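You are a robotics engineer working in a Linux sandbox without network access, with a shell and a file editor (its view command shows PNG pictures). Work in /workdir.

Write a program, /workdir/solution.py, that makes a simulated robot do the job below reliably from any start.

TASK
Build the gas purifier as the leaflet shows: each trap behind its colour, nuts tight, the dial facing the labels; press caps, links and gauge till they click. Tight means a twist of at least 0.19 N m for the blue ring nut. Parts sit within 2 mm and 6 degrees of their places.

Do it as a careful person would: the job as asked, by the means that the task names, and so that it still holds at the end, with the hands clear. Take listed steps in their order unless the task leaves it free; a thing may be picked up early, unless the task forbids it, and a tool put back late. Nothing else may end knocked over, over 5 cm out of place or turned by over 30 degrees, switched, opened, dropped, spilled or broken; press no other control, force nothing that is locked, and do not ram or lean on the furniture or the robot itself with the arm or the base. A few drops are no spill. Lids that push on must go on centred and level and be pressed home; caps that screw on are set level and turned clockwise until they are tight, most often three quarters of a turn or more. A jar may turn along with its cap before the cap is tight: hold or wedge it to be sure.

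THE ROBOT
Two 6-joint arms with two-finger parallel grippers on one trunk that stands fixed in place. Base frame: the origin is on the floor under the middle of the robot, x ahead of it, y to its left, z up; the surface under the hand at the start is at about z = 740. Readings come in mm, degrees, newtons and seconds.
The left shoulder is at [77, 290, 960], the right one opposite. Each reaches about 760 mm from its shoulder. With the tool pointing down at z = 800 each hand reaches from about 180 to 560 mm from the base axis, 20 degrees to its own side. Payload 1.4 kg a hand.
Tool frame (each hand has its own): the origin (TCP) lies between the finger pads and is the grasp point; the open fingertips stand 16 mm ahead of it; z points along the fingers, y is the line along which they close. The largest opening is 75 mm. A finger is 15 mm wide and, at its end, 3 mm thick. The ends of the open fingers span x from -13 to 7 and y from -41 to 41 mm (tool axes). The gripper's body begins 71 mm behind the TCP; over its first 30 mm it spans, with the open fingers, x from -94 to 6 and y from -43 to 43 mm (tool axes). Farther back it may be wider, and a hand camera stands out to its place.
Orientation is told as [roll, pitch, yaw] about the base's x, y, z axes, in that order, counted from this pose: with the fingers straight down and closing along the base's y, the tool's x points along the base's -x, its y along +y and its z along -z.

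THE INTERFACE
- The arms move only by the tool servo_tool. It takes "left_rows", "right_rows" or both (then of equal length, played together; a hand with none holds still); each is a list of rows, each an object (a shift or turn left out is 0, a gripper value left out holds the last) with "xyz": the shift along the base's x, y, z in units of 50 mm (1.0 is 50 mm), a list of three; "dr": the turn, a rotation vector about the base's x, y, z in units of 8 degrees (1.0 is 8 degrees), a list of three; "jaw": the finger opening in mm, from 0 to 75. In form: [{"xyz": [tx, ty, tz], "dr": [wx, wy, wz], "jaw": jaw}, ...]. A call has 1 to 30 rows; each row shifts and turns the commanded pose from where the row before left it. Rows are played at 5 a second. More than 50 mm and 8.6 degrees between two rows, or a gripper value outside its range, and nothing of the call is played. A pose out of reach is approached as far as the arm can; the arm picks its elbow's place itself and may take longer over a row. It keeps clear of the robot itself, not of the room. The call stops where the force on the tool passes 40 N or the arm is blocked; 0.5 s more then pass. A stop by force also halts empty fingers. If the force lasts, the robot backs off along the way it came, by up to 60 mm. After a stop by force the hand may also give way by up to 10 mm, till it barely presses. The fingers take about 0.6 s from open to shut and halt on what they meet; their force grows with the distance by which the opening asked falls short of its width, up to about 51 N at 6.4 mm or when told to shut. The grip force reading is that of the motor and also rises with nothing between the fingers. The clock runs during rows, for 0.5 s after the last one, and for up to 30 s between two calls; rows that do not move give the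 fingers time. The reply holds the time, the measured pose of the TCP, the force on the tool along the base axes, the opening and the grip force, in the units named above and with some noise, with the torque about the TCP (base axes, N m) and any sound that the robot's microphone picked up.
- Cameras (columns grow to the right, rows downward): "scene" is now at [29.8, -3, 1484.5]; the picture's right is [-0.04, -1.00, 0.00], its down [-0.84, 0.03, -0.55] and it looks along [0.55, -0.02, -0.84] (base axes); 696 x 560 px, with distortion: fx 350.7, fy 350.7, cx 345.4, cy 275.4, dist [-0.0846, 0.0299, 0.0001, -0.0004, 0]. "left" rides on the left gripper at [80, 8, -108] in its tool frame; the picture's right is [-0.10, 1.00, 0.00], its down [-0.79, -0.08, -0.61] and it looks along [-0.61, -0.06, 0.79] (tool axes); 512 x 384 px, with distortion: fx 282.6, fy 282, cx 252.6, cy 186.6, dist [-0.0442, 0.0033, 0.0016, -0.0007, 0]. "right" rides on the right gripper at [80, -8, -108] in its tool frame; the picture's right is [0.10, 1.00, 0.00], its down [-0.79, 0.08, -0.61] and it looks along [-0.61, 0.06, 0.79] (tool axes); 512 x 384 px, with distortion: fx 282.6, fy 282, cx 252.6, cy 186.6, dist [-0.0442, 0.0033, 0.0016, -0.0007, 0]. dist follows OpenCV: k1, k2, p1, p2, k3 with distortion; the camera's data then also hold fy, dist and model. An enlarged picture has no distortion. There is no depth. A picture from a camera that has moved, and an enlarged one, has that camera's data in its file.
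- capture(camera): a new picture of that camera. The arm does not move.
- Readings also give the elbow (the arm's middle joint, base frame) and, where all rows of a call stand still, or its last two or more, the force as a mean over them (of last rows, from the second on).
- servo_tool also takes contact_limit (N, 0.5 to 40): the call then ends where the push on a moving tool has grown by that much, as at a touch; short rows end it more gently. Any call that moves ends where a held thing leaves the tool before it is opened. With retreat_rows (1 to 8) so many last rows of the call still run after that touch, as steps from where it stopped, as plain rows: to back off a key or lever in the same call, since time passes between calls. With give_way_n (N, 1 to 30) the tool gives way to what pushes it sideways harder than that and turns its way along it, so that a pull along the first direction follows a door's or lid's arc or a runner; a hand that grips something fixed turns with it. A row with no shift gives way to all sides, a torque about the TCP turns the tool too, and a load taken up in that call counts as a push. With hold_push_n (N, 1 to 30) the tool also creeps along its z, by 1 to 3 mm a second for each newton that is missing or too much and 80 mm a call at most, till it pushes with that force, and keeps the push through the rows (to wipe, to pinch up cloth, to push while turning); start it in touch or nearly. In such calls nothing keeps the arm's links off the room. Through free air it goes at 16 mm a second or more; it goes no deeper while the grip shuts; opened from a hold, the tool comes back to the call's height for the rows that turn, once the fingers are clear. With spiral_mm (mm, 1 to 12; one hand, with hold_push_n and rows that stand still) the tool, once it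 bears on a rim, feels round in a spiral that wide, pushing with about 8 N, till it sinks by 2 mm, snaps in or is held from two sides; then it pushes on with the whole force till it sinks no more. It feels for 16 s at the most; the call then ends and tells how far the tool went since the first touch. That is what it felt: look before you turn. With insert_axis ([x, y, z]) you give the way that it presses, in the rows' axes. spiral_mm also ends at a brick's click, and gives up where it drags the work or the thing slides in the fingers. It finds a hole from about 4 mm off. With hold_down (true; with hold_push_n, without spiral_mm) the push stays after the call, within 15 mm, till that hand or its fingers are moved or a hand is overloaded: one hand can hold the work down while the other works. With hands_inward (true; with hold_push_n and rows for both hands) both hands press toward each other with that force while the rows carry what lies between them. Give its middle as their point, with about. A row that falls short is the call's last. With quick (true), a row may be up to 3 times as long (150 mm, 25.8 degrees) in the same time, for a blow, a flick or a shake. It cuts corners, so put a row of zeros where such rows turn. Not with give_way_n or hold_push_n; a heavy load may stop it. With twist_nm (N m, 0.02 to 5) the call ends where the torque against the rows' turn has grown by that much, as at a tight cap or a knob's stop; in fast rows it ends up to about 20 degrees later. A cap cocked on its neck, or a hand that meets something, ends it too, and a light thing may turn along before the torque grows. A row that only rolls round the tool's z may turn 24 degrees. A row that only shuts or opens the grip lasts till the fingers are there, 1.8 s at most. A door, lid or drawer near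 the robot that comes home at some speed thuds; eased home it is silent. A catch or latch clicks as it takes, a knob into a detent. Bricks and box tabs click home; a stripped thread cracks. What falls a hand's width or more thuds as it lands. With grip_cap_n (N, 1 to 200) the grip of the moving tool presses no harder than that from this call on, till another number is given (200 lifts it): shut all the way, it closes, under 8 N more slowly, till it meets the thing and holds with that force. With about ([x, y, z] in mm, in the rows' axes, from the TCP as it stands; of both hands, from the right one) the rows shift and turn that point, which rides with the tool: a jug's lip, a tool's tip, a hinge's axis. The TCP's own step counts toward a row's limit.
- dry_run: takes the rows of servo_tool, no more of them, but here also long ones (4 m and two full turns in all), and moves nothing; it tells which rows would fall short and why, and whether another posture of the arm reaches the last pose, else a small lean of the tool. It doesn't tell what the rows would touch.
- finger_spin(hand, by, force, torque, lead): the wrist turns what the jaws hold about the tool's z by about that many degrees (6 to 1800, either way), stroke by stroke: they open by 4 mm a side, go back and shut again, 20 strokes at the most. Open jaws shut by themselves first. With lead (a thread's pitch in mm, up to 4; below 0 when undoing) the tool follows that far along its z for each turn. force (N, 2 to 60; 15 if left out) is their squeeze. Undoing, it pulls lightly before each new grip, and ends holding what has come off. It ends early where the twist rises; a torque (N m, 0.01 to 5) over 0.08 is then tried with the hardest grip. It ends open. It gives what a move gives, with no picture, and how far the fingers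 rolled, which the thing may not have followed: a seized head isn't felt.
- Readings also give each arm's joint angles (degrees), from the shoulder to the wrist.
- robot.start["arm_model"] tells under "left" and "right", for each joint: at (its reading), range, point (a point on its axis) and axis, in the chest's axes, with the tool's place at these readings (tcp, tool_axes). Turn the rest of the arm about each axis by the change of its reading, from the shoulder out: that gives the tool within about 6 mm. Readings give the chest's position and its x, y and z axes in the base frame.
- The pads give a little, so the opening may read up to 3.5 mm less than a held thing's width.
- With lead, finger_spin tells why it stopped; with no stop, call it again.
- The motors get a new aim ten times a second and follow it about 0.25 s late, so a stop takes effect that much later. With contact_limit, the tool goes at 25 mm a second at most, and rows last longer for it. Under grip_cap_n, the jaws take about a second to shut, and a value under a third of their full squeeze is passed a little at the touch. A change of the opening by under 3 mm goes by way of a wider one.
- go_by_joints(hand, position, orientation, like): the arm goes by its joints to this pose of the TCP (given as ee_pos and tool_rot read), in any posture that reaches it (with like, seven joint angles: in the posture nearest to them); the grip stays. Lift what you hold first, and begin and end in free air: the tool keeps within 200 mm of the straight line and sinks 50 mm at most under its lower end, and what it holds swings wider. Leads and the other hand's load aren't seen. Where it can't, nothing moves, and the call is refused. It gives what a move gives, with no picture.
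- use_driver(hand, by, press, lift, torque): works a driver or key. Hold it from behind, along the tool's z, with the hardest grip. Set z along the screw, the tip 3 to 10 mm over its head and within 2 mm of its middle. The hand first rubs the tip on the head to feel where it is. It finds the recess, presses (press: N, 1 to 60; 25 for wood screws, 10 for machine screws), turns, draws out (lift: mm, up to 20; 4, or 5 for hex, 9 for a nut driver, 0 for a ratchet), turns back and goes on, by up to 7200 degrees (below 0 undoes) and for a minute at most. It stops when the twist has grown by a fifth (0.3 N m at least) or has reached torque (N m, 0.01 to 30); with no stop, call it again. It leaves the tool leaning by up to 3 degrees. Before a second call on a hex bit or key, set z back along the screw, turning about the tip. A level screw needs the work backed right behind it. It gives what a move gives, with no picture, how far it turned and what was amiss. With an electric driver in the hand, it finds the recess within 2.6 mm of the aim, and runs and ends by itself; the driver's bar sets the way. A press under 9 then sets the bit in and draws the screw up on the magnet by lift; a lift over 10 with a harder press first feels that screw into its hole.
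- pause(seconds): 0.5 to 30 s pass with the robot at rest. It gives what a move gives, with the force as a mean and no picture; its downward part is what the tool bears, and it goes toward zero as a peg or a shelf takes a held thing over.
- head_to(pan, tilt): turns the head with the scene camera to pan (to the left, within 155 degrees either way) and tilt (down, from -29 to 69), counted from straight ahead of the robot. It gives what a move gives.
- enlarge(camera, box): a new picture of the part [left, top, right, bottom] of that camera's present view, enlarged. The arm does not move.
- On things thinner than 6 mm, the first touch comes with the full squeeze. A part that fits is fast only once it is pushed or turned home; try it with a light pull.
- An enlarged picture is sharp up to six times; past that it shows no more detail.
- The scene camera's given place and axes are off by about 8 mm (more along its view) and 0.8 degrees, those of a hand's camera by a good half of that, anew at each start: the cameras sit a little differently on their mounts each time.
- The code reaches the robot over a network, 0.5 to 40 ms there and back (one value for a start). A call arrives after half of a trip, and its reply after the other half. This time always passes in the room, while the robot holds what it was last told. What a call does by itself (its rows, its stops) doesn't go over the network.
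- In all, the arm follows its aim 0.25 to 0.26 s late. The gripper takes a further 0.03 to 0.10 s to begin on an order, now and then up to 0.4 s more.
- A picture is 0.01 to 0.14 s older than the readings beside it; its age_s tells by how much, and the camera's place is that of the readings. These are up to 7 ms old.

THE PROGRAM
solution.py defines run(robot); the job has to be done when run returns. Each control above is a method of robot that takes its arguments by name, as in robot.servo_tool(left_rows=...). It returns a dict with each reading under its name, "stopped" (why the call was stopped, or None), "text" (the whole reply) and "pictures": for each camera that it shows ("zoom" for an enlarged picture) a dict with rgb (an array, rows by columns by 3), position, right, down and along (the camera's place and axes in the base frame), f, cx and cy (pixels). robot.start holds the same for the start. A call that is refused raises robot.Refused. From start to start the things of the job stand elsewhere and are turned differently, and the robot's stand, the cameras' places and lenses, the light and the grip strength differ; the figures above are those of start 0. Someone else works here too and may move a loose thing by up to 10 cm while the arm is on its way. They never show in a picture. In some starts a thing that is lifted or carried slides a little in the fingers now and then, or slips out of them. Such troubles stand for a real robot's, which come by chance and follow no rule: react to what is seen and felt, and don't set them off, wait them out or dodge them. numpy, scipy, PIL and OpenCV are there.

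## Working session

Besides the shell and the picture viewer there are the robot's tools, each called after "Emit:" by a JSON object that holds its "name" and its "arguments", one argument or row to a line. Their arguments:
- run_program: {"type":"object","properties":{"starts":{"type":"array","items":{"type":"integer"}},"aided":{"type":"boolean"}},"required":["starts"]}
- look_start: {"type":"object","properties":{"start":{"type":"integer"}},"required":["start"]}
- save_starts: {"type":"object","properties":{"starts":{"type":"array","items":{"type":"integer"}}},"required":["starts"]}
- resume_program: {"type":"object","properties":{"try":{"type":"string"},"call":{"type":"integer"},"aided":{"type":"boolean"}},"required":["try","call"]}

Start 0 reads:
time: 0.0
left_ee_pos: [302.1, 140.4, 1019.0]
left_tool_rot: [-0.5, 0.1, 0.0]
left_ft_force: [0.2, -0.6, 0.0]
left_moment: [0.0, 0.0, -0.01]
left_finger_gap: 75.1
left_gripper_force: 0.0
left_joint angles: [28.9, 12.7, 0.0, 81.5, 85.5, 89.5, 28.9]
left_elbow: [125.7, 262.2, 1216.4]
right_ee_pos: [317.0, -101.9, 964.0]
right_tool_rot: [0.5, -0.1, 0.2]
right_ft_force: [0.5, 0.7, 0.1]
right_moment: [-0.02, -0.02, 0.04]
right_finger_gap: 74.8
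right_gripper_force: 0.2
right_joint angles: [33.2, 19.1, 0.0, 85.8, 74.7, 89.6, 33.0]
right_elbow: [146.8, -241.8, 1210.1]
chest position: [-0.1, -0.0, 960.0]
chest axes: [[1.0, 0.0, 0.0], [0.0, 1.0, 0.0], [0.0, 0.0, 1.0]]
head pan, tilt: [-2.2, 56.8]
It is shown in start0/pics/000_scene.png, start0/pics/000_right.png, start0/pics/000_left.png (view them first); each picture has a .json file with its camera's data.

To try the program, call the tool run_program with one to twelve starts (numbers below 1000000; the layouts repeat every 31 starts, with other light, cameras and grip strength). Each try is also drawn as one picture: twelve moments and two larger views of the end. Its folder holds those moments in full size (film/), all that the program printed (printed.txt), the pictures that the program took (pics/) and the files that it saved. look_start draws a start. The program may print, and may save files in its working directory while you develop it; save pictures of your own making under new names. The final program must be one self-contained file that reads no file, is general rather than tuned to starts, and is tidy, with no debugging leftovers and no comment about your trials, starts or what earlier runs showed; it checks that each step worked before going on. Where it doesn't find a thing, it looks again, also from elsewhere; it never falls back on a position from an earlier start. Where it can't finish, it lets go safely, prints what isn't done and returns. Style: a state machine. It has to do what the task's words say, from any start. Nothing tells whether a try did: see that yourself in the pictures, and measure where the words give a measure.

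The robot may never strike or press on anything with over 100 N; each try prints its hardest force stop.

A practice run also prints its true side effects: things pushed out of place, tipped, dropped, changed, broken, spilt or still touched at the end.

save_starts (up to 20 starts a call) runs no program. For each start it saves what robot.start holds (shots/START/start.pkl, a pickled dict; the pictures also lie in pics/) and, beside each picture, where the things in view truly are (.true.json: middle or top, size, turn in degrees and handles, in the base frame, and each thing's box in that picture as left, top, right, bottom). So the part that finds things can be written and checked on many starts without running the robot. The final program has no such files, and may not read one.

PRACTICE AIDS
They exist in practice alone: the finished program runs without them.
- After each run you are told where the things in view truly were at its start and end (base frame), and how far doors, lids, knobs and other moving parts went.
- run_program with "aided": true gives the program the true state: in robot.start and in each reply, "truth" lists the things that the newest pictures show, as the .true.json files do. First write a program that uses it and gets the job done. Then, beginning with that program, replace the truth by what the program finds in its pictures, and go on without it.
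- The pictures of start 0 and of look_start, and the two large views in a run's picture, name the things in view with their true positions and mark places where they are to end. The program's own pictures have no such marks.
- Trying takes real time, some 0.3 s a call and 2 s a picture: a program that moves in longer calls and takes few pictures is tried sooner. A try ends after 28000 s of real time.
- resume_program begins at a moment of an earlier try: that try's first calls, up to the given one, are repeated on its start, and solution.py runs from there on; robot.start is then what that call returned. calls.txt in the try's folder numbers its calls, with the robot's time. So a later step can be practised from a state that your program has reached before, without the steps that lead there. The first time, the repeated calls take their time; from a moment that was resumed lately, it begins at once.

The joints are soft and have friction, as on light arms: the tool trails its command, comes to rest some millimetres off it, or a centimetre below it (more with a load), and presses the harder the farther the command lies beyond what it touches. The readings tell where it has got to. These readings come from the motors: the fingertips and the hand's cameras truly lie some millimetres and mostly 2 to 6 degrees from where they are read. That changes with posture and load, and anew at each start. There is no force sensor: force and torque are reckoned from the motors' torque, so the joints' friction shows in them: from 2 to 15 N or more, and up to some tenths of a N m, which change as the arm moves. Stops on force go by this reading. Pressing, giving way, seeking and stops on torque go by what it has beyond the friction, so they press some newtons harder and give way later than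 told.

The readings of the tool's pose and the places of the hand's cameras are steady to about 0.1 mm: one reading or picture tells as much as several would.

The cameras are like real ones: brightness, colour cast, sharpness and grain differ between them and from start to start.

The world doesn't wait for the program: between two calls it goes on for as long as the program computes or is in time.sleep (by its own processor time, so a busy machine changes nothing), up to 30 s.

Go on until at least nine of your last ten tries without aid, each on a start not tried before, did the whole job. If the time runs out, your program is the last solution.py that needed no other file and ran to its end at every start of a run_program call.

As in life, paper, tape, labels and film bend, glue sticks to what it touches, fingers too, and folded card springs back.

```bash
cd /workdir; ls -laR . | head -50; nproc; free -g; python3 -c "import cv2, numpy, scipy; print(cv2.__version__, numpy.__version__, scipy.__version__)"; python3 --version
```

```text
.:
total 16
drwxr-xr-x  4 agent agent 4096 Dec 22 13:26 .
drwxr-xr-x 22 root  root  4096 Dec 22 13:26 ..
drwxr-xr-x  2 agent agent 4096 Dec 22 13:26 pics
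drwxr-xr-x  3 agent agent 4096 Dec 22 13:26 start0

./pics:
total 8
drwxr-xr-x 2 agent agent 4096 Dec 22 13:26 .
drwxr-xr-x 4 agent agent 4096 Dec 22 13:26 ..

./start0:
total 12
drwxr-xr-x 3 agent agent 4096 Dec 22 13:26 .
drwxr-xr-x 4 agent agent 4096 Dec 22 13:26 ..
drwxr-xr-x 2 agent agent 4096 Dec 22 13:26 pics

./start0/pics:
total 1060
drwxr-xr-x 2 agent agent   4096 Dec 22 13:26 .
drwxr-xr-x 3 agent agent   4096 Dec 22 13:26 ..
-rw-r--r-- 1 agent agent    275 Jan  1  1970 000_left.json
-rw-r--r-- 1 agent agent 261205 Jan  1  1970 000_left.png
-rw-r--r-- 1 agent agent    273 Jan  1  1970 000_right.json
-rw-r--r-- 1 agent agent 275892 Jan  1  1970 000_right.png
-rw-r--r-- 1 agent agent    274 Jan  1  1970 000_scene.json
-rw-r--r-- 1 agent agent 522343 Jan  1  1970 000_scene.png
2
               total        used        free      shared  buff/cache   available
Mem:               3           0           3           0           0           3
Swap:              0           0           0
4.12.0 2.3.5 1.16.1
Python 3.13.15
```

View /workdir/start0/pics/000_scene.png

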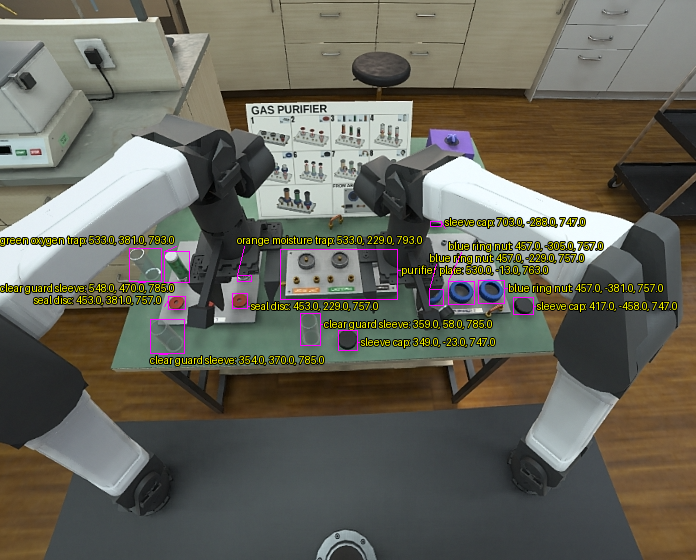

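View /workdir/start0/pics/000_right.png

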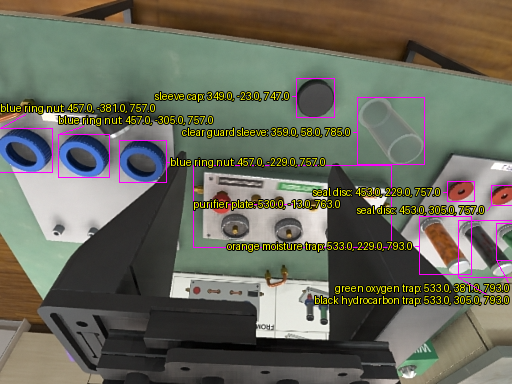

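View /workdir/start0/pics/000_left.png

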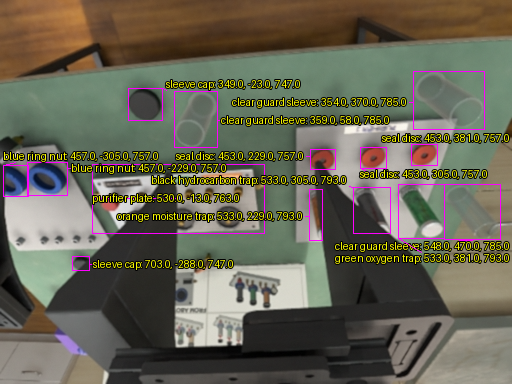

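Emit:
{"name": "save_starts", "arguments": {
  "starts": [0,1,2,3,4,5,6,7,8,9,10,11,12,13,14,15]
}}

```text
shots/0: start.pkl, pics/000_scene.true.json, pics/000_right.true.json, pics/000_left.true.json
shots/1: start.pkl, pics/000_scene.true.json, pics/000_right.true.json, pics/000_left.true.json
shots/2: start.pkl, pics/000_scene.true.json, pics/000_right.true.json, pics/000_left.true.json
shots/3: start.pkl, pics/000_scene.true.json, pics/000_right.true.json, pics/000_left.true.json
shots/4: start.pkl, pics/000_scene.true.json, pics/000_right.true.json, pics/000_left.true.json
shots/5: start.pkl, pics/000_scene.true.json, pics/000_right.true.json, pics/000_left.true.json
shots/6: start.pkl, pics/000_scene.true.json, pics/000_right.true.json, pics/000_left.true.json
shots/7: start.pkl, pics/000_scene.true.json, pics/000_right.true.json, pics/000_left.true.json
shots/8: start.pkl, pics/000_scene.true.json, pics/000_right.true.json, pics/000_left.true.json
shots/9: start.pkl, pics/000_scene.true.json, pics/000_right.true.json, pics/000_left.true.json
shots/10: start.pkl, pics/000_scene.true.json, pics/000_right.true.json, pics/000_left.true.json
shots/11: start.pkl, pics/000_scene.true.json, pics/000_right.true.json, pics/000_left.true.json
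shots/12: start.pkl, pics/000_scene.true.json, pics/000_right.true.json, pics/000_left.true.json
shots/13: start.pkl, pics/000_scene.true.json, pics/000_right.true.json, pics/000_left.true.json
shots/14: start.pkl, pics/000_scene.true.json, pics/000_right.true.json, pics/000_left.true.json
shots/15: start.pkl, pics/000_scene.true.json, pics/000_right.true.json, pics/000_left.true.json
```

```bash
cd /workdir; cat start0/pics/*.json; ls -R shots | head -40
```

```text
{"position": [223.0, 148.7, 1127.5], "right": [0.0948, 0.9954, -0.0082], "down": [0.7875, -0.07, 0.6122], "along": [0.6089, -0.0644, -0.7906], "f": 282.6, "cx": 252.6, "cy": 186.6, "fy": 282.0, "dist": [-0.0442, 0.0033, 0.0016, -0.0007, 0], "model": "radial", "age_s": 0.035}{"position": [237.5, -111.9, 1071.4], "right": [-0.1024, 0.9947, 0.0101], "down": [0.7857, 0.0747, 0.614], "along": [0.61, 0.0708, -0.7892], "f": 282.6, "cx": 252.6, "cy": 186.6, "fy": 282.0, "dist": [-0.0442, 0.0033, 0.0016, -0.0007, 0], "model": "radial", "age_s": 0.049}{"position": [29.8, -3.0, 1484.5], "right": [-0.0391, -0.9992, 0.0], "down": [-0.8366, 0.0328, -0.5469], "along": [0.5465, -0.0214, -0.8372], "f": 350.7, "cx": 345.4, "cy": 275.4, "fy": 350.7, "dist": [-0.0846, 0.0299, 0.0001, -0.0004, 0], "model": "radial", "age_s": 0.036}shots:
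0
1
10
11
12
13
14
15
2
3
4
5
6
7
8
9

shots/0:
pics
start.pkl

shots/0/pics:
000_left.json
000_left.png
000_left.true.json
000_right.json
000_right.png
000_right.true.json
000_scene.json
000_scene.png
000_scene.true.json

shots/1:
pics
start.pkl

shots/1/pics:
000_left.json
000_left.png
```

```bash
cd /workdir; cat shots/0/pics/000_scene.true.json; echo; python3 -c "
import pickle
d=pickle.load(open('shots/0/start.pkl','rb'))
for k,v in d.items():
    if k=='pictures':
        for c,p in v.items(): print(c,{a:(b if a!='rgb' else b.shape) for a,b in p.items()})
    else: print(k,v)
"
```

```text
{"time_s": 0.0, "things": [{"name": "purifier plate", "centre": [530.0, -13.0, 763.0], "size": [300.0, 136.0, 46.0], "yaw": -90.0, "tilt": 0, "foot_top_z": [740.0, 786.0], "box": [280, 249, 397, 299]}, {"name": "seal disc", "centre": [453.0, 381.0, 757.0], "size": [36.0, 36.0, 5.0], "yaw": -90.0, "tilt": 0, "foot_top_z": [755.0, 760.0], "box": [168, 296, 185, 309]}, {"name": "orange moisture trap", "centre": [533.0, 229.0, 793.0], "size": [36.0, 36.0, 90.0], "yaw": -90.0, "tilt": 0, "foot_top_z": [748.0, 838.0], "box": [237, 275, 251, 281]}, {"name": "clear guard sleeve", "centre": [548.0, 470.0, 785.0], "size": [41.0, 41.0, 90.0], "yaw": -13.0, "tilt": 0, "foot_top_z": [740.0, 830.0], "box": [129, 248, 161, 281]}, {"name": "seal disc", "centre": [453.0, 305.0, 757.0], "size": [36.0, 36.0, 5.0], "yaw": -90.0, "tilt": 0, "foot_top_z": [755.0, 760.0]}, {"name": "green oxygen trap", "centre": [533.0, 381.0, 793.0], "size": [36.0, 36.0, 90.0], "yaw": -90.0, "tilt": 0, "foot_top_z": [748.0, 838.0], "box": [164, 251, 189, 282]}, {"name": "clear guard sleeve", "centre": [354.0, 370.0, 785.0], "size": [41.0, 41.0, 90.0], "yaw": 8.0, "tilt": 0, "foot_top_z": [740.0, 830.0], "box": [150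, 319, 184, 353]}, {"name": "seal disc", "centre": [453.0, 229.0, 757.0], "size": [36.0, 36.0, 5.0], "yaw": -90.0, "tilt": 0, "foot_top_z": [755.0, 760.0], "box": [232, 293, 247, 308]}, {"name": "black hydrocarbon trap", "centre": [533.0, 305.0, 793.0], "size": [36.0, 36.0, 90.0], "yaw": -90.0, "tilt": 0, "foot_top_z": [748.0, 838.0]}, {"name": "clear guard sleeve", "centre": [359.0, 58.0, 785.0], "size": [41.0, 41.0, 90.0], "yaw": 18.0, "tilt": 0, "foot_top_z": [740.0, 830.0], "box": [300, 313, 320, 345]}, {"name": "blue ring nut", "centre": [457.0, -229.0, 757.0], "size": [56.0, 56.0, 18.0], "yaw": -90.0, "tilt": 0, "foot_top_z": [748.0, 766.0], "box": [429, 289, 443, 305]}, {"name": "sleeve cap", "centre": [349.0, -23.0, 747.0], "size": [43.0, 43.0, 13.0], "yaw": -5.0, "tilt": 0, "foot_top_z": [740.0, 753.0], "box": [338, 330, 357, 350]}, {"name": "blue ring nut", "centre": [457.0, -305.0, 757.0], "size": [56.0, 56.0, 18.0], "yaw": -90.0, "tilt": 0, "foot_top_z": [748.0, 766.0], "box": [448, 281, 474, 304]}, {"name": "sleeve cap", "centre": [703.0, -288.0, 747.0], "size": [43.0, 43.0, 13.0], "yaw": 160.0, "tilt": 0, "foot_top_z": [740.0, 753.0], "box": [430, 221, 441, 226]}, {"name": "blue ring nut", "centre": [457.0, -381.0, 757.0], "size": [56.0, 56.0, 18.0], "yaw": -90.0, "tilt": 0, "foot_top_z": [748.0, 766.0], "box": [478, 280, 504, 303]}, {"name": "sleeve cap", "centre": [417.0, -458.0, 747.0], "size": [43.0, 43.0, 13.0], "yaw": -105.0, "tilt": 0, "foot_top_z": [740.0, 753.0], "box": [513, 297, 533, 314]}]}
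stopped None
text time: 0.0
left_ee_pos: [302.1, 140.4, 1019.0]
left_tool_rot: [-0.5, 0.1, 0.0]
left_ft_force: [0.2, -0.6, 0.0]
left_moment: [0.0, 0.0, -0.01]
left_finger_gap: 75.1
left_gripper_force: 0.0
left_joint angles: [28.9, 12.7, 0.0, 81.5, 85.5, 89.5, 28.9]
left_elbow: [125.7, 262.2, 1216.4]
right_ee_pos: [317.0, -101.9, 964.0]
right_tool_rot: [0.5, -0.1, 0.2]
right_ft_force: [0.5, 0.7, 0.1]
right_moment: [-0.02, -0.02, 0.04]
right_finger_gap: 74.8
right_gripper_force: 0.2
right_joint angles: [33.2, 19.1, 0.0, 85.8, 74.7, 89.6, 33.0]
right_elbow: [146.8, -241.8, 1210.1]
chest position: [-0.1, -0.0, 960.0]
chest axes: [[1.0, 0.0, 0.0], [0.0, 1.0, 0.0], [0.0, 0.0, 1.0]]
head pan, tilt: [-2.2, 56.8]
time 0.0
left_ee_pos [302.1, 140.4, 1019.0]
left_tool_rot [-0.5, 0.1, 0.0]
left_ft_force [0.2, -0.6, 0.0]
left_moment [0.0, 0.0, -0.01]
left_finger_gap 75.1
left_gripper_force 0.0
left_joint angles [28.9, 12.7, 0.0, 81.5, 85.5, 89.5, 28.9]
left_elbow [125.7, 262.2, 1216.4]
right_ee_pos [317.0, -101.9, 964.0]
right_tool_rot [0.5, -0.1, 0.2]
right_ft_force [0.5, 0.7, 0.1]
right_moment [-0.02, -0.02, 0.04]
right_finger_gap 74.8
right_gripper_force 0.2
right_joint angles [33.2, 19.1, 0.0, 85.8, 74.7, 89.6, 33.0]
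right_elbow [146.8, -241.8, 1210.1]
chest position [-0.1, -0.0, 960.0]
chest axes [[1.0, 0.0, 0.0], [0.0, 1.0, 0.0], [0.0, 0.0, 1.0]]
head pan, tilt [-2.2, 56.8]
scene {'position': array([  29.8,   -3. , 1484.5]), 'right': array([-0.0391, -0.9992,  0.    ]), 'down': array([-0.8366,  0.0328, -0.5469]), 'along': array([ 0.5465, -0.0214, -0.8372]), 'f': 350.7, 'cx': 345.4, 'cy': 275.4, 'fy': 350.7, 'dist': array([-0.0846,  0.0299,  0.0001, -0.0004,  0.    ]), 'model': 'radial', 'age_s': 0.036, 'rgb': (560, 696, 3)}
right {'position': array([ 237.5, -111.9, 1071.4]), 'right': array([-0.1024,  0.9947,  0.0101]), 'down': array([0.7857, 0.0747, 0.614 ]), 'along': array([ 0.61  ,  0.0708, -0.7892]), 'f': 282.6, 'cx': 252.6, 'cy': 186.6, 'fy': 282.0, 'dist': array([-0.0442,  0.0033,  0.0016, -0.0007,  0.    ]), 'model': 'radial', 'age_s': 0.049, 'rgb': (384, 512, 3)}
left {'position': array([ 223. ,  148.7, 1127.5]), 'right': array([ 0.0948,  0.9954, -0.0082]), 'down': array([ 0.7875, -0.07  ,  0.6122]), 'along': array([ 0.6089, -0.0644, -0.7906]), 'f': 282.6, 'cx': 252.6, 'cy': 186.6, 'fy': 282.0, 'dist': array([-0.0442,  0.0033,  0.0016, -0.0007,  0.    ]), 'model': 'radial', 'age_s': 0.035, 'rgb': (384, 512, 3)}
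arm_model {'left': {'at': [28.89, 12.72, 0.0, 81.54, 85.53, 89.53, 28.92], 'range': [[-148.0, 173.0], [-88.0, 118.0], [0.0, 0.0], [2.0, 175.0], [-88.0, 88.0], [2.0, 178.0], [-118.0, 118.0]], 'point': [[60.0, 300.0, -40.9], [77.5, 290.3, 0.0], [77.5, 290.3, 0.0], [128.4, 262.2, 257.5], [346.2, 142.0, 299.1], [381.1, 122.8, 225.3], [346.4, 141.6, 189.8]], 'axis': [[0.0, 0.0, -1.0], [0.4831, 0.8755, 0.0], [0.0, 0.0, 0.0], [0.4831, 0.8755, 0.0], [0.4831, 0.8755, 0.0], [0.8755, -0.4831, 0.0035], [0.0009, 0.009, 1.0]], 'slides': [False, False, False, False, False, False, False], 'tcp': [302.3, 140.4, 58.9], 'tool_axes': [[-1.0, -0.0005, 0.0009], [-0.0005, 1.0, -0.0089], [-0.0009, -0.009, -1.0]]}, 'right': {'at': [33.16, 19.15, 0.0, 85.77, 74.73, 89.58, 33.0], 'range': [[-148.0, 173.0], [-88.0, 118.0], [0.0, 0.0], [2.0, 175.0], [-88.0, 88.0], [2.0, 178.0], [-118.0, 118.0]], 'point': [[60.0, -300.0, -40.9], [76.7, -289.0, 0.0], [76.7, -289.0, 0.0], [149.2, -241.7, 249.4], [360.3, -103.7, 244.3], [393.8, -81.9, 170.6], [360.8, -103.2, 135.0]], 'axis': [[0.0, 0.0, 1.0], [-0.547, 0.8372, 0.0], [0.0, 0.0, 0.0], [-0.547, 0.8372, 0.0], [-0.547, 0.8372, 0.0], [-0.8371, -0.547, -0.0062], [0.0011, 0.0096, -1.0]], 'slides': [False, False, False, False, False, False, False], 'tcp': [316.9, -102.0, 4.0], 'tool_axes': [[-1.0, -0.0028, -0.0012], [-0.0028, 1.0, 0.0096], [0.0011, 0.0096, -1.0]]}}
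```

```bash
cd /workdir; python3 -c "
from PIL import Image
ims=[Image.open(f'shots/{i}/pics/000_scene.png').crop((60,70,640,420)) for i in range(16)]
for j in range(2):
  W=Image.new('RGB',(580*3,350*3))
  for i,im in enumerate(ims[j*9:j*9+9]): W.paste(im,((i%3)*580,(i//3)*350))
  W.save(f'pics/m{j}.png')
"
```

```text
(no output)
```

View /workdir/pics/m0.png

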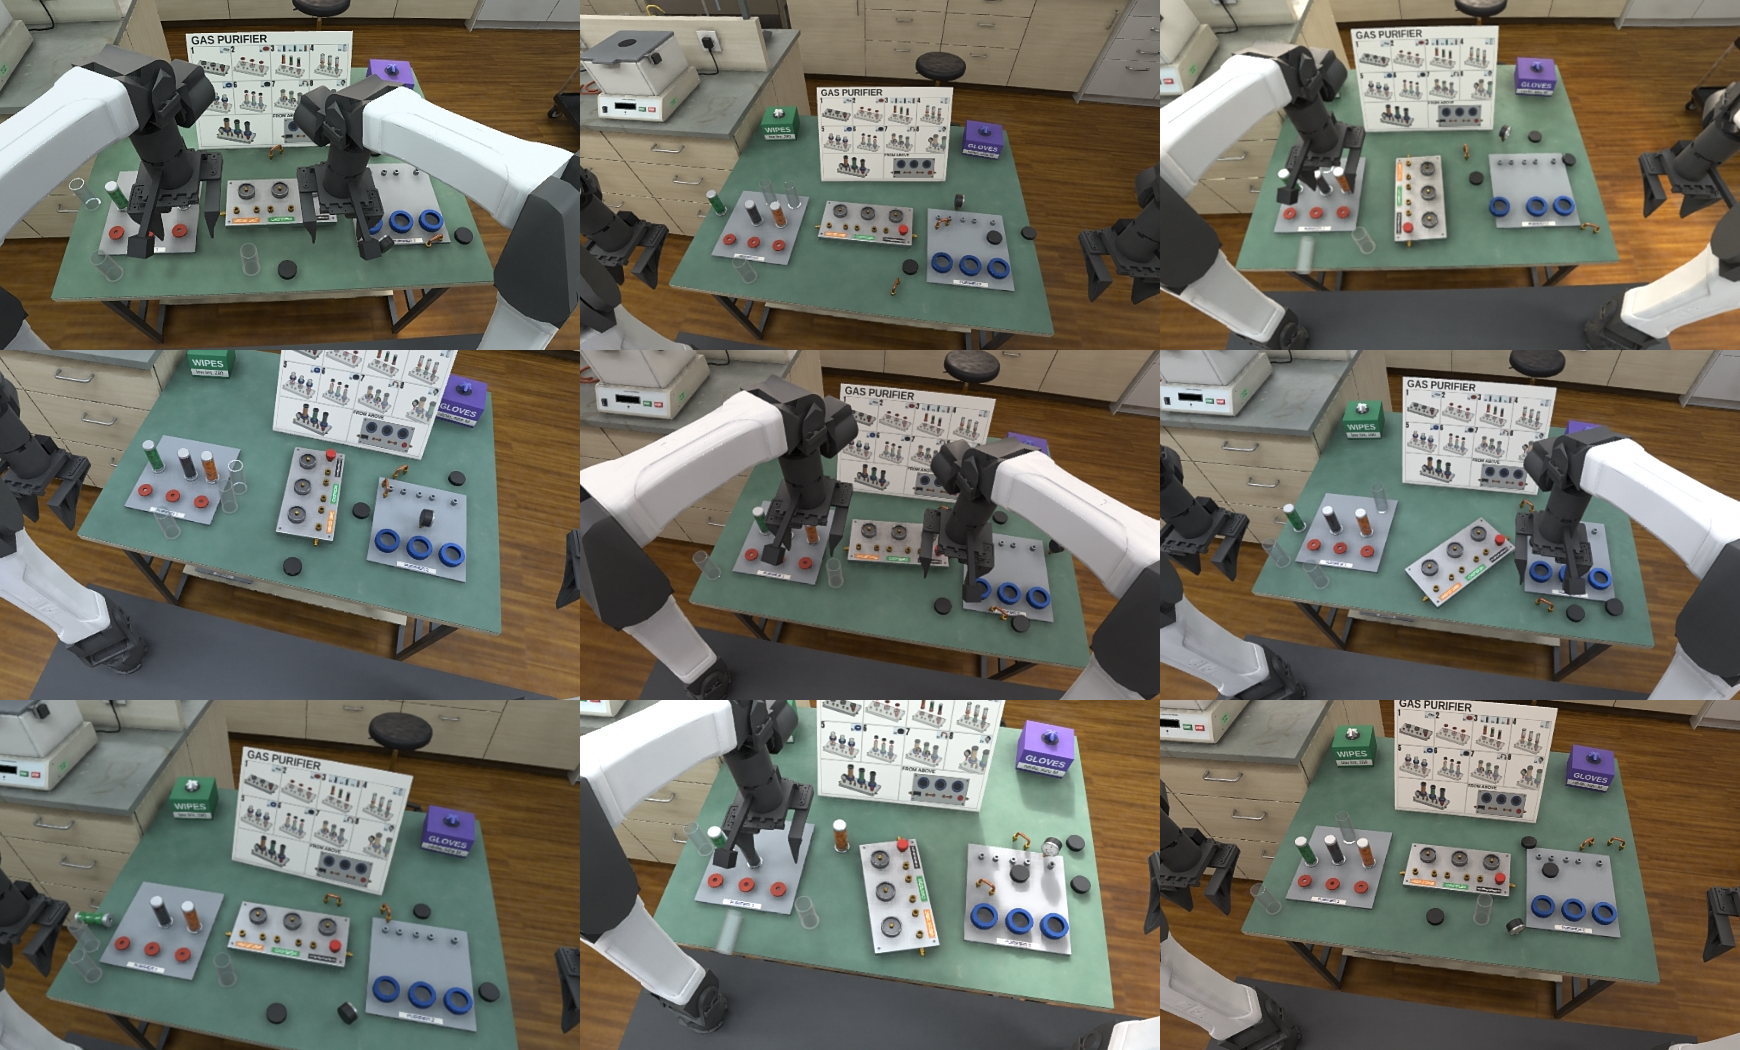

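Emit:
{"name": "save_starts", "arguments": {
  "starts": [16,17,18,19,20,21,22,23,24,25,26,27,28,29,30]
}}

```text
shots/16: start.pkl, pics/000_scene.true.json, pics/000_right.true.json, pics/000_left.true.json
shots/17: start.pkl, pics/000_scene.true.json, pics/000_right.true.json, pics/000_left.true.json
shots/18: start.pkl, pics/000_scene.true.json, pics/000_right.true.json, pics/000_left.true.json
shots/19: start.pkl, pics/000_scene.true.json, pics/000_right.true.json, pics/000_left.true.json
shots/20: start.pkl, pics/000_scene.true.json, pics/000_right.true.json, pics/000_left.true.json
shots/21: start.pkl, pics/000_scene.true.json, pics/000_right.true.json, pics/000_left.true.json
shots/22: start.pkl, pics/000_scene.true.json, pics/000_right.true.json, pics/000_left.true.json
shots/23: start.pkl, pics/000_scene.true.json, pics/000_right.true.json, pics/000_left.true.json
shots/24: start.pkl, pics/000_scene.true.json, pics/000_right.true.json, pics/000_left.true.json
shots/25: start.pkl, pics/000_scene.true.json, pics/000_right.true.json, pics/000_left.true.json
shots/26: start.pkl, pics/000_scene.true.json, pics/000_right.true.json, pics/000_left.true.json
shots/27: start.pkl, pics/000_scene.true.json, pics/000_right.true.json, pics/000_left.true.json
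shots/28: start.pkl, pics/000_scene.true.json, pics/000_right.true.json, pics/000_left.true.json
shots/29: start.pkl, pics/000_scene.true.json, pics/000_right.true.json, pics/000_left.true.json
shots/30: start.pkl, pics/000_scene.true.json, pics/000_right.true.json, pics/000_left.true.json
```

Emit:
{"name": "look_start", "arguments": {
  "start": 1
}}

```text
time: 0.0
left_ee_pos: [213.3, 512.6, 963.4]
left_tool_rot: [0.3, 0.6, 0.2]
left_ft_force: [0.1, 0.6, 0.0]
left_moment: [-0.02, -0.01, 0.02]
left_finger_gap: 74.8
left_gripper_force: 0.1
left_joint angles: [-46.8, 4.3, 0.0, 104.0, 71.9, 90.6, -46.6]
left_elbow: [86.2, 329.5, 1222.2]
right_ee_pos: [296.0, -403.0, 980.7]
right_tool_rot: [-0.4, 0.6, 0.0]
right_ft_force: [0.3, 0.2, -0.6]
right_moment: [0.0, 0.0, 0.03]
right_finger_gap: 75.0
right_gripper_force: 0.0
right_joint angles: [-20.0, 6.1, 0.0, 98.1, 76.3, 90.6, -19.9]
right_elbow: [105.5, -317.6, 1221.0]
chest position: [0.1, 0.0, 960.0]
chest axes: [[1.0, 0.0004, 0.0], [-0.0004, 1.0, 0.0], [0.0, 0.0, 1.0]]
head pan, tilt: [8.0, 50.2]
pictures: runs/003_start1/pics/000_scene.png, runs/003_start1/pics/000_right.png, runs/003_start1/pics/000_left.png
```

View /workdir/pics/m1.png

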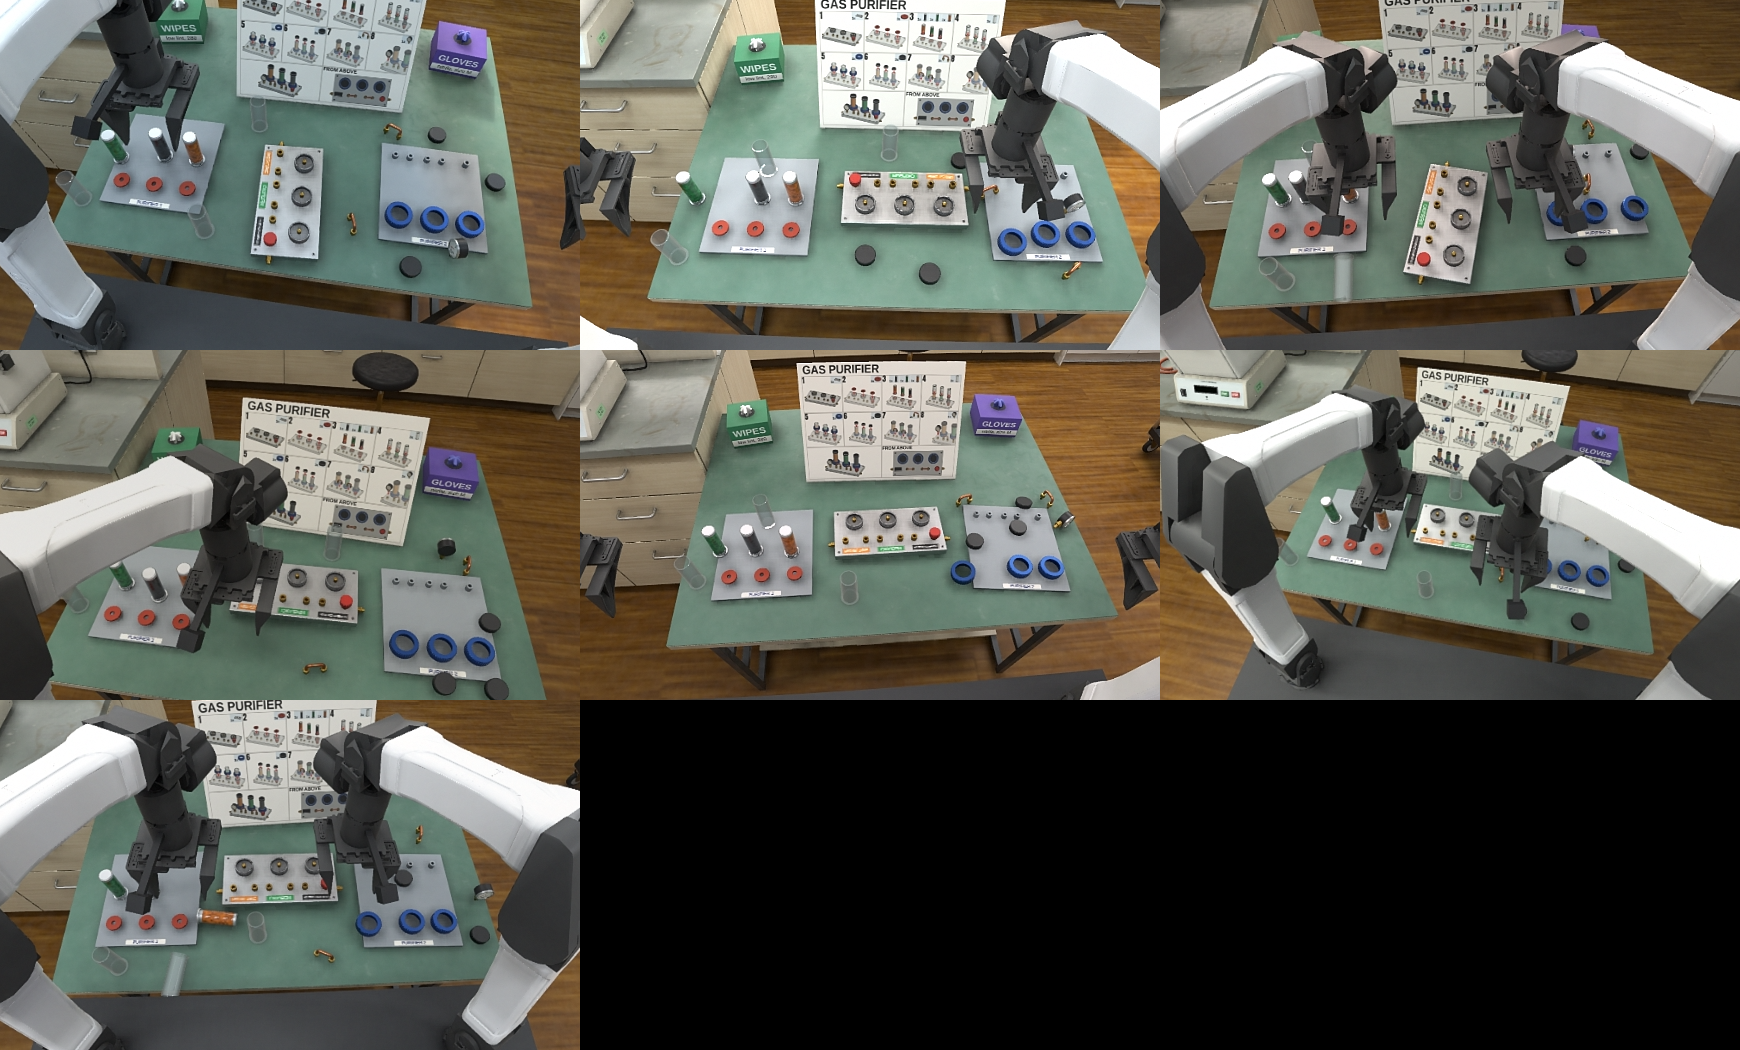

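```bash
cd /workdir; cat > solution.py <<'EOF'
import numpy as np, json
def run(robot):
    print(json.dumps(robot.start.get('truth')))
    print([a for a in dir(robot) if not a.startswith('_')])
    for box in [(290,150,440,260),(295,165,370,225),(360,165,435,225),(295,195,370,255),(360,195,435,255),(290,260,400,325),(180,240,300,360),(395,255,520,370),(360,320,420,370),(405,260,465,305)]:
        r=robot.enlarge(camera='scene',box=list(box))
        print(r['text'], r['pictures']['zoom']['rgb'].shape, {k:v for k,v in r['pictures']['zoom'].items() if k!='rgb'})
    print(r.keys())
    print(json.dumps(r.get('truth')))
EOF
```

```text
(no output)
```

Emit:
{"name": "run_program", "arguments": {
  "starts": [1],
  "aided": true
}}

```text
start 1: the program ran to its end; ended at 0 s after 10 calls; force stops 0; side effects: none; picture: runs/004_start1/film.png
truly, at the start (base frame, mm): purifier plate middle [566.0, 91.0, 763.0], turned -89.0 degrees; seal disc middle [453.0, 481.0, 757.0], turned -90.0 degrees; orange moisture trap middle [533.0, 347.0, 793.0], turned -67.0 degrees; clear guard sleeve middle [354.0, 384.0, 785.0], turned -178.0 degrees; seal disc middle [453.0, 405.0, 757.0], turned -90.0 degrees; green oxygen trap middle [559.0, 560.0, 785.0], turned 175.0 degrees; clear guard sleeve middle [613.0, 405.0, 793.0], turned -90.0 degrees; seal disc middle [453.0, 329.0, 757.0], turned -90.0 degrees; black hydrocarbon trap middle [530.0, 423.0, 793.0], turned -60.0 degrees; clear guard sleeve middle [613.0, 329.0, 793.0], turned -90.0 degrees; blue ring nut middle [457.0, -129.0, 757.0], turned -90.0 degrees; sleeve cap middle [559.0, -283.0, 755.0], turned -67.0 degrees; blue ring nut middle [457.0, -205.0, 757.0], turned -90.0 degrees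; sleeve cap middle [439.0, -45.0, 747.0], turned 168.0 degrees; blue ring nut middle [457.0, -281.0, 757.0], turned -90.0 degrees; sleeve cap middle [593.0, -392.0, 747.0], turned 51.0 degrees
truly, at the end (base frame, mm): purifier plate middle [566.0, 91.0, 763.0], turned -89.0 degrees; seal disc middle [453.0, 481.0, 757.0], turned -90.0 degrees; orange moisture trap middle [533.0, 347.0, 793.0], turned -67.0 degrees; clear guard sleeve middle [354.0, 384.0, 785.0], turned -178.0 degrees; seal disc middle [453.0, 405.0, 757.0], turned -90.0 degrees; green oxygen trap middle [559.0, 560.0, 785.0], turned 175.0 degrees; clear guard sleeve middle [613.0, 405.0, 793.0], turned -90.0 degrees; seal disc middle [453.0, 329.0, 757.0], turned -90.0 degrees; black hydrocarbon trap middle [530.0, 423.0, 793.0], turned -60.0 degrees; clear guard sleeve middle [613.0, 329.0, 793.0], turned -90.0 degrees; blue ring nut middle [457.0, -129.0, 757.0], turned -90.0 degrees; sleeve cap middle [559.0, -283.0, 755.0], turned -67.0 degrees; blue ring nut middle [457.0, -205.0, 757.0], turned -90.0 degrees; sleeve cap middle [439.0, -45.0, 747.0], turned 168.0 degrees; blue ring nut middle [457.0, -281.0, 757.0], turned -90.0 degrees; sleeve cap middle [593.0, -392.0, 747.0], turned 51.0 degrees
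rray([ 0.6343,  0.0889, -0.768 ]), 'f': 3487.0, 'cx': -677.5, 'cy': 199.5, 'age_s': 0.035}
dict_keys(['stopped', 'text', '11.33 times; it has an f, cx and cy of its own', 'truth', 'pictures'])
[{"name": "purifier plate", "centre": [566.0, 91.0, 763.0], "size": [300.0, 136.0, 46.0], "yaw": -89.0, "tilt": 0, "foot_top_z": [740.0, 786.0]}, {"name": "seal disc", "centre": [453.0, 481.0, 757.0], "size": [36.0, 36.0, 5.0], "yaw": -90.0, "tilt": 0, "foot_top_z": [755.0, 760.0]}, {"name": "orange moisture trap", "centre": [533.0, 347.0, 793.0], "size": [36.0, 36.0, 90.0], "yaw": -67.0, "tilt": 0, "foot_top_z": [748.0, 838.0]}, {"name": "clear guard sleeve", "centre": [354.0, 384.0, 785.0], "size": [41.0, 41.0, 90.0], "yaw": -178.0, "tilt": 0, "foot_top_z": [740.0, 830.0]}, {"name": "seal disc", "centre": [453.0, 405.0, 757.0], "size": [36.0, 36.0, 5.0], "yaw": -90.0, "tilt": 0, "foot_top_z": [755.0, 760.0]}, {"name": "green oxygen trap", "centre": [559.0, 560.0, 785.0], "size": [36.0, 36.0, 90.0], "yaw": 175.0, "tilt": 0, "foot_top_z": [740.0, 830.0]}, {"name": "clear guard sleeve", "centre": [613.0, 405.0, 793.0], "size": [41.0, 41.0, 90.0], "yaw": -90.0, "tilt": 0, "foot_top_z": [748.0, 838.0]}, {"name": "seal disc", "centre": [453.0, 329.0, 757.0], "size": [36.0, 36.0, 5.0], "yaw": -90.0, "tilt": 0, "foot_top_z": [755.0, 760.0]}, {"name": "black hydrocarbon trap", "centre": [530.0, 423.0, 793.0], "size": [36.0, 36.0, 90.0], "yaw": -60.0, "tilt": 0, "foot_top_z": [748.0, 838.0]}, {"name": "clear guard sleeve", "centre": [613.0, 329.0, 793.0], "size": [41.0, 41.0, 90.0], "yaw": -90.0, "tilt": 0, "foot_top_z": [748.0, 838.0]}, {"name": "blue ring nut", "centre": [457.0, -129.0, 757.0], "size": [56.0, 56.0, 18.0], "yaw": -90.0, "tilt": 0, "foot_top_z": [748.0, 766.0]}, {"name": "sleeve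 cap", "centre": [559.0, -283.0, 755.0], "size": [43.0, 43.0, 13.0], "yaw": -67.0, "tilt": 0, "foot_top_z": [748.0, 761.0]}, {"name": "blue ring nut", "centre": [457.0, -205.0, 757.0], "size": [56.0, 56.0, 18.0], "yaw": -90.0, "tilt": 0, "foot_top_z": [748.0, 766.0]}, {"name": "sleeve cap", "centre": [439.0, -45.0, 747.0], "size": [43.0, 43.0, 13.0], "yaw": 168.0, "tilt": 0, "foot_top_z": [740.0, 753.0]}, {"name": "blue ring nut", "centre": [457.0, -281.0, 757.0], "size": [56.0, 56.0, 18.0], "yaw": -90.0, "tilt": 0, "foot_top_z": [748.0, 766.0]}, {"name": "sleeve cap", "centre": [593.0, -392.0, 747.0], "size": [43.0, 43.0, 13.0], "yaw": 51.0, "tilt": 0, "foot_top_z": [740.0, 753.0]}]
```

```bash
cd /workdir; ls -R runs/004_start1 | head -60; sed -n 2,6p runs/004_start1/printed.txt | cut -c1-700; cat runs/004_start1/calls.txt
```

```text
runs/004_start1:
calls.txt
film
film.png
pics
printed.txt
solution.py

runs/004_start1/film:
00_0s.png
01_0s.png
02_0s.png
03_0s.png
04_0s.png
05_0s.png
06_0s.png
07_0s.png
08_0s.png
09_0s.png
10_0s.png
11_0s.png

runs/004_start1/pics:
000_left.json
000_left.png
000_right.json
000_right.png
000_scene.json
000_scene.png
001_zoom.json
001_zoom.png
002_zoom.json
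002_zoom.png
003_zoom.json
003_zoom.png
004_zoom.json
004_zoom.png
005_zoom.json
005_zoom.png
006_zoom.json
006_zoom.png
007_zoom.json
007_zoom.png
008_zoom.json
008_zoom.png
009_zoom.json
009_zoom.png
010_zoom.json
010_zoom.png
['Refused', 'start']
4.55 times; it has an f, cx and cy of its own (562, 696, 3) {'position': array([  36.7,   11.6, 1493.8]), 'right': array([ 0.1388, -0.9903,  0.    ]), 'down': array([-0.7605, -0.1066, -0.6405]), 'along': array([ 0.6343,  0.0889, -0.768 ]), 'f': 1401.1, 'cx': 256.0, 'cy': 607.4, 'age_s': 0.036}
9.17 times; it has an f, cx and cy of its own (562, 696, 3) {'position': array([  36.7,   11.6, 1493.8]), 'right': array([ 0.1388, -0.9903,  0.    ]), 'down': array([-0.7605, -0.1066, -0.6405]), 'along': array([ 0.6343,  0.0889, -0.768 ]), 'f': 2823.0, 'cx': 467.3, 'cy': 1024.5, 'age_s': 0.033}
9.09 times; it has an f, cx and cy of its own (562, 696, 3) {'position': array([  36.7,   11.6, 1493.8]), 'right': array([ 0.1387, -0.9903,  0.    ]), 'down': array([-0.7605, -0.1065, -0.6405]), 'along': array([ 0.6343,  0.0889, -0.768 ]), 'f': 2797.5, 'cx': -133.0, 'cy': 1020.9, 'age_s': 0.039}
9.21 times; it has an f, cx and cy of its own (562, 696, 3) {'position': array([  36.7,   11.6, 1493.8]), 'right': array([ 0.1387, -0.9903,  0.    ]), 'down': array([-0.7605, -0.1065, -0.6405]), 'along': array([ 0.6343,  0.0888, -0.768 ]), 'f': 2836.0, 'cx': 467.9, 'cy': 748.0, 'age_s': 0.036}
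1 0.1 s enlarge
2 0.1 s enlarge
3 0.1 s enlarge
4 0.1 s enlarge
5 0.2 s enlarge
6 0.2 s enlarge
7 0.2 s enlarge
8 0.3 s enlarge
9 0.3 s enlarge
10 0.3 s enlarge
```

View /workdir/runs/004_start1/film.png

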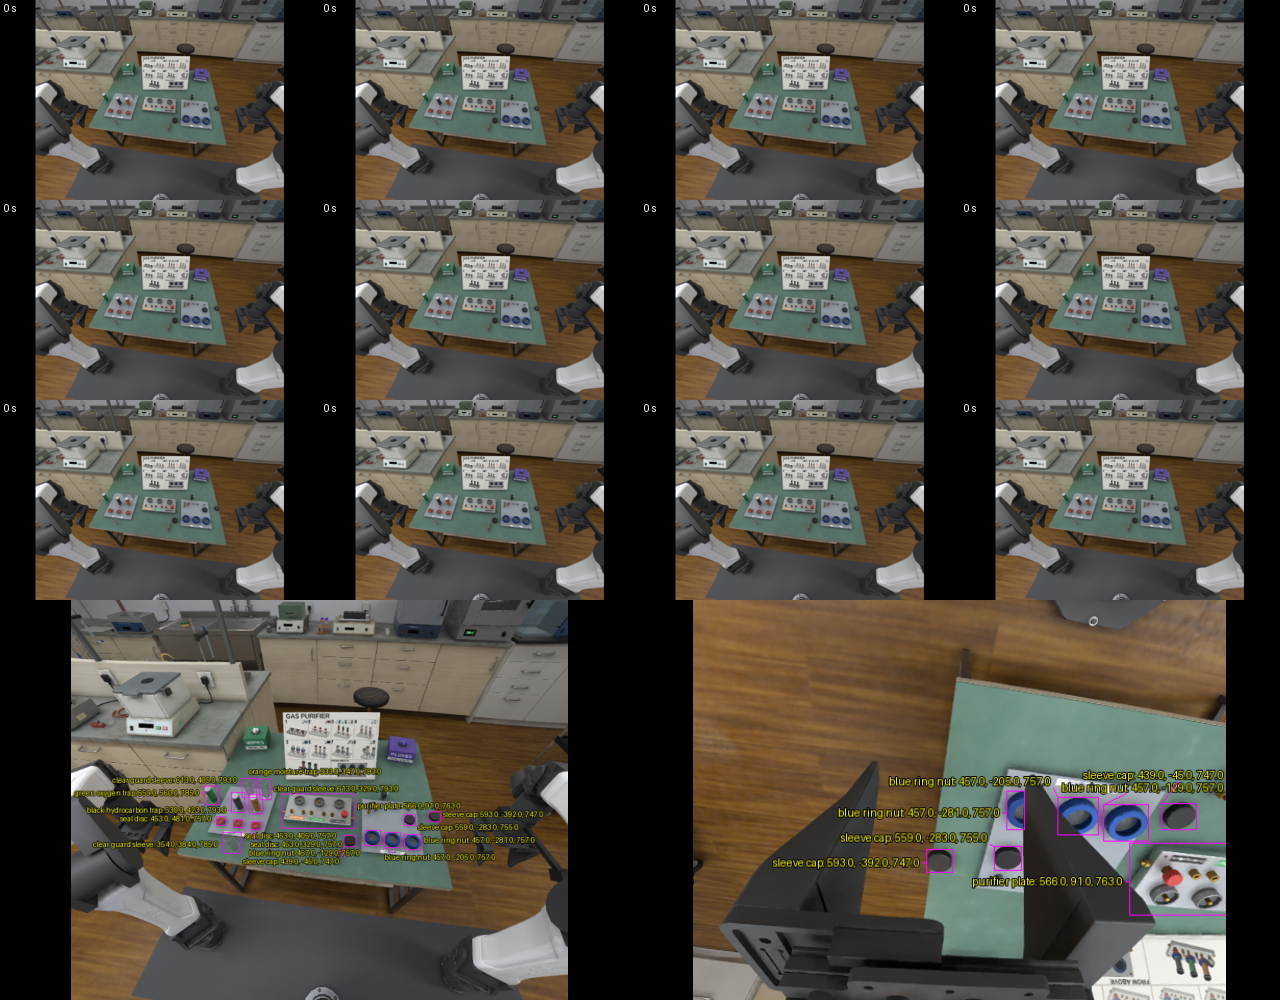

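View /workdir/runs/004_start1/pics/001_zoom.png

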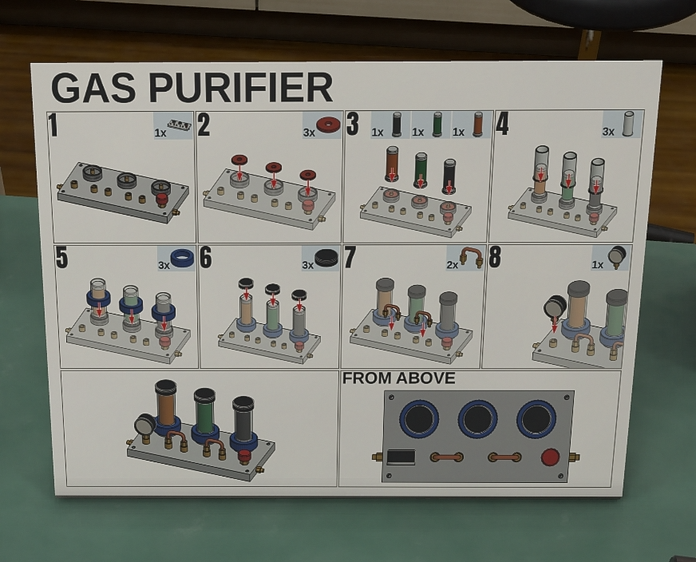

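```bash
cd /workdir; cat > mont.py <<'EOF'
import sys
from PIL import Image, ImageDraw
def mont(files,out,cols=2,scale=1.0,label=True):
    ims=[Image.open(f).convert('RGB') if isinstance(f,str) else Image.fromarray(f) for f in files]
    if scale!=1: ims=[i.resize((int(i.width*scale),int(i.height*scale)),Image.LANCZOS) for i in ims]
    w=max(i.width for i in ims);h=max(i.height for i in ims)
    rows=(len(ims)+cols-1)//cols
    W=Image.new('RGB',(w*cols,h*rows))
    d=ImageDraw.Draw(W)
    for k,i in enumerate(ims):
        W.paste(i,((k%cols)*w,(k//cols)*h))
        if label and isinstance(files[k],str): d.text(((k%cols)*w+2,(k//cols)*h+2),files[k].split('/')[-1][:-4],fill=(255,255,0))
    W.save(out)
if __name__=='__main__':
    mont(sys.argv[4:],sys.argv[1],int(sys.argv[2]),float(sys.argv[3]))
EOF
R=runs/004_start1/pics; python3 mont.py pics/a.png 2 1 $R/002_zoom.png $R/003_zoom.png $R/004_zoom.png $R/005_zoom.png;  python3 mont.py pics/b.png 2 1 $R/006_zoom.png $R/007_zoom.png $R/008_zoom.png $R/010_zoom.png
```

```text
(no output)
```

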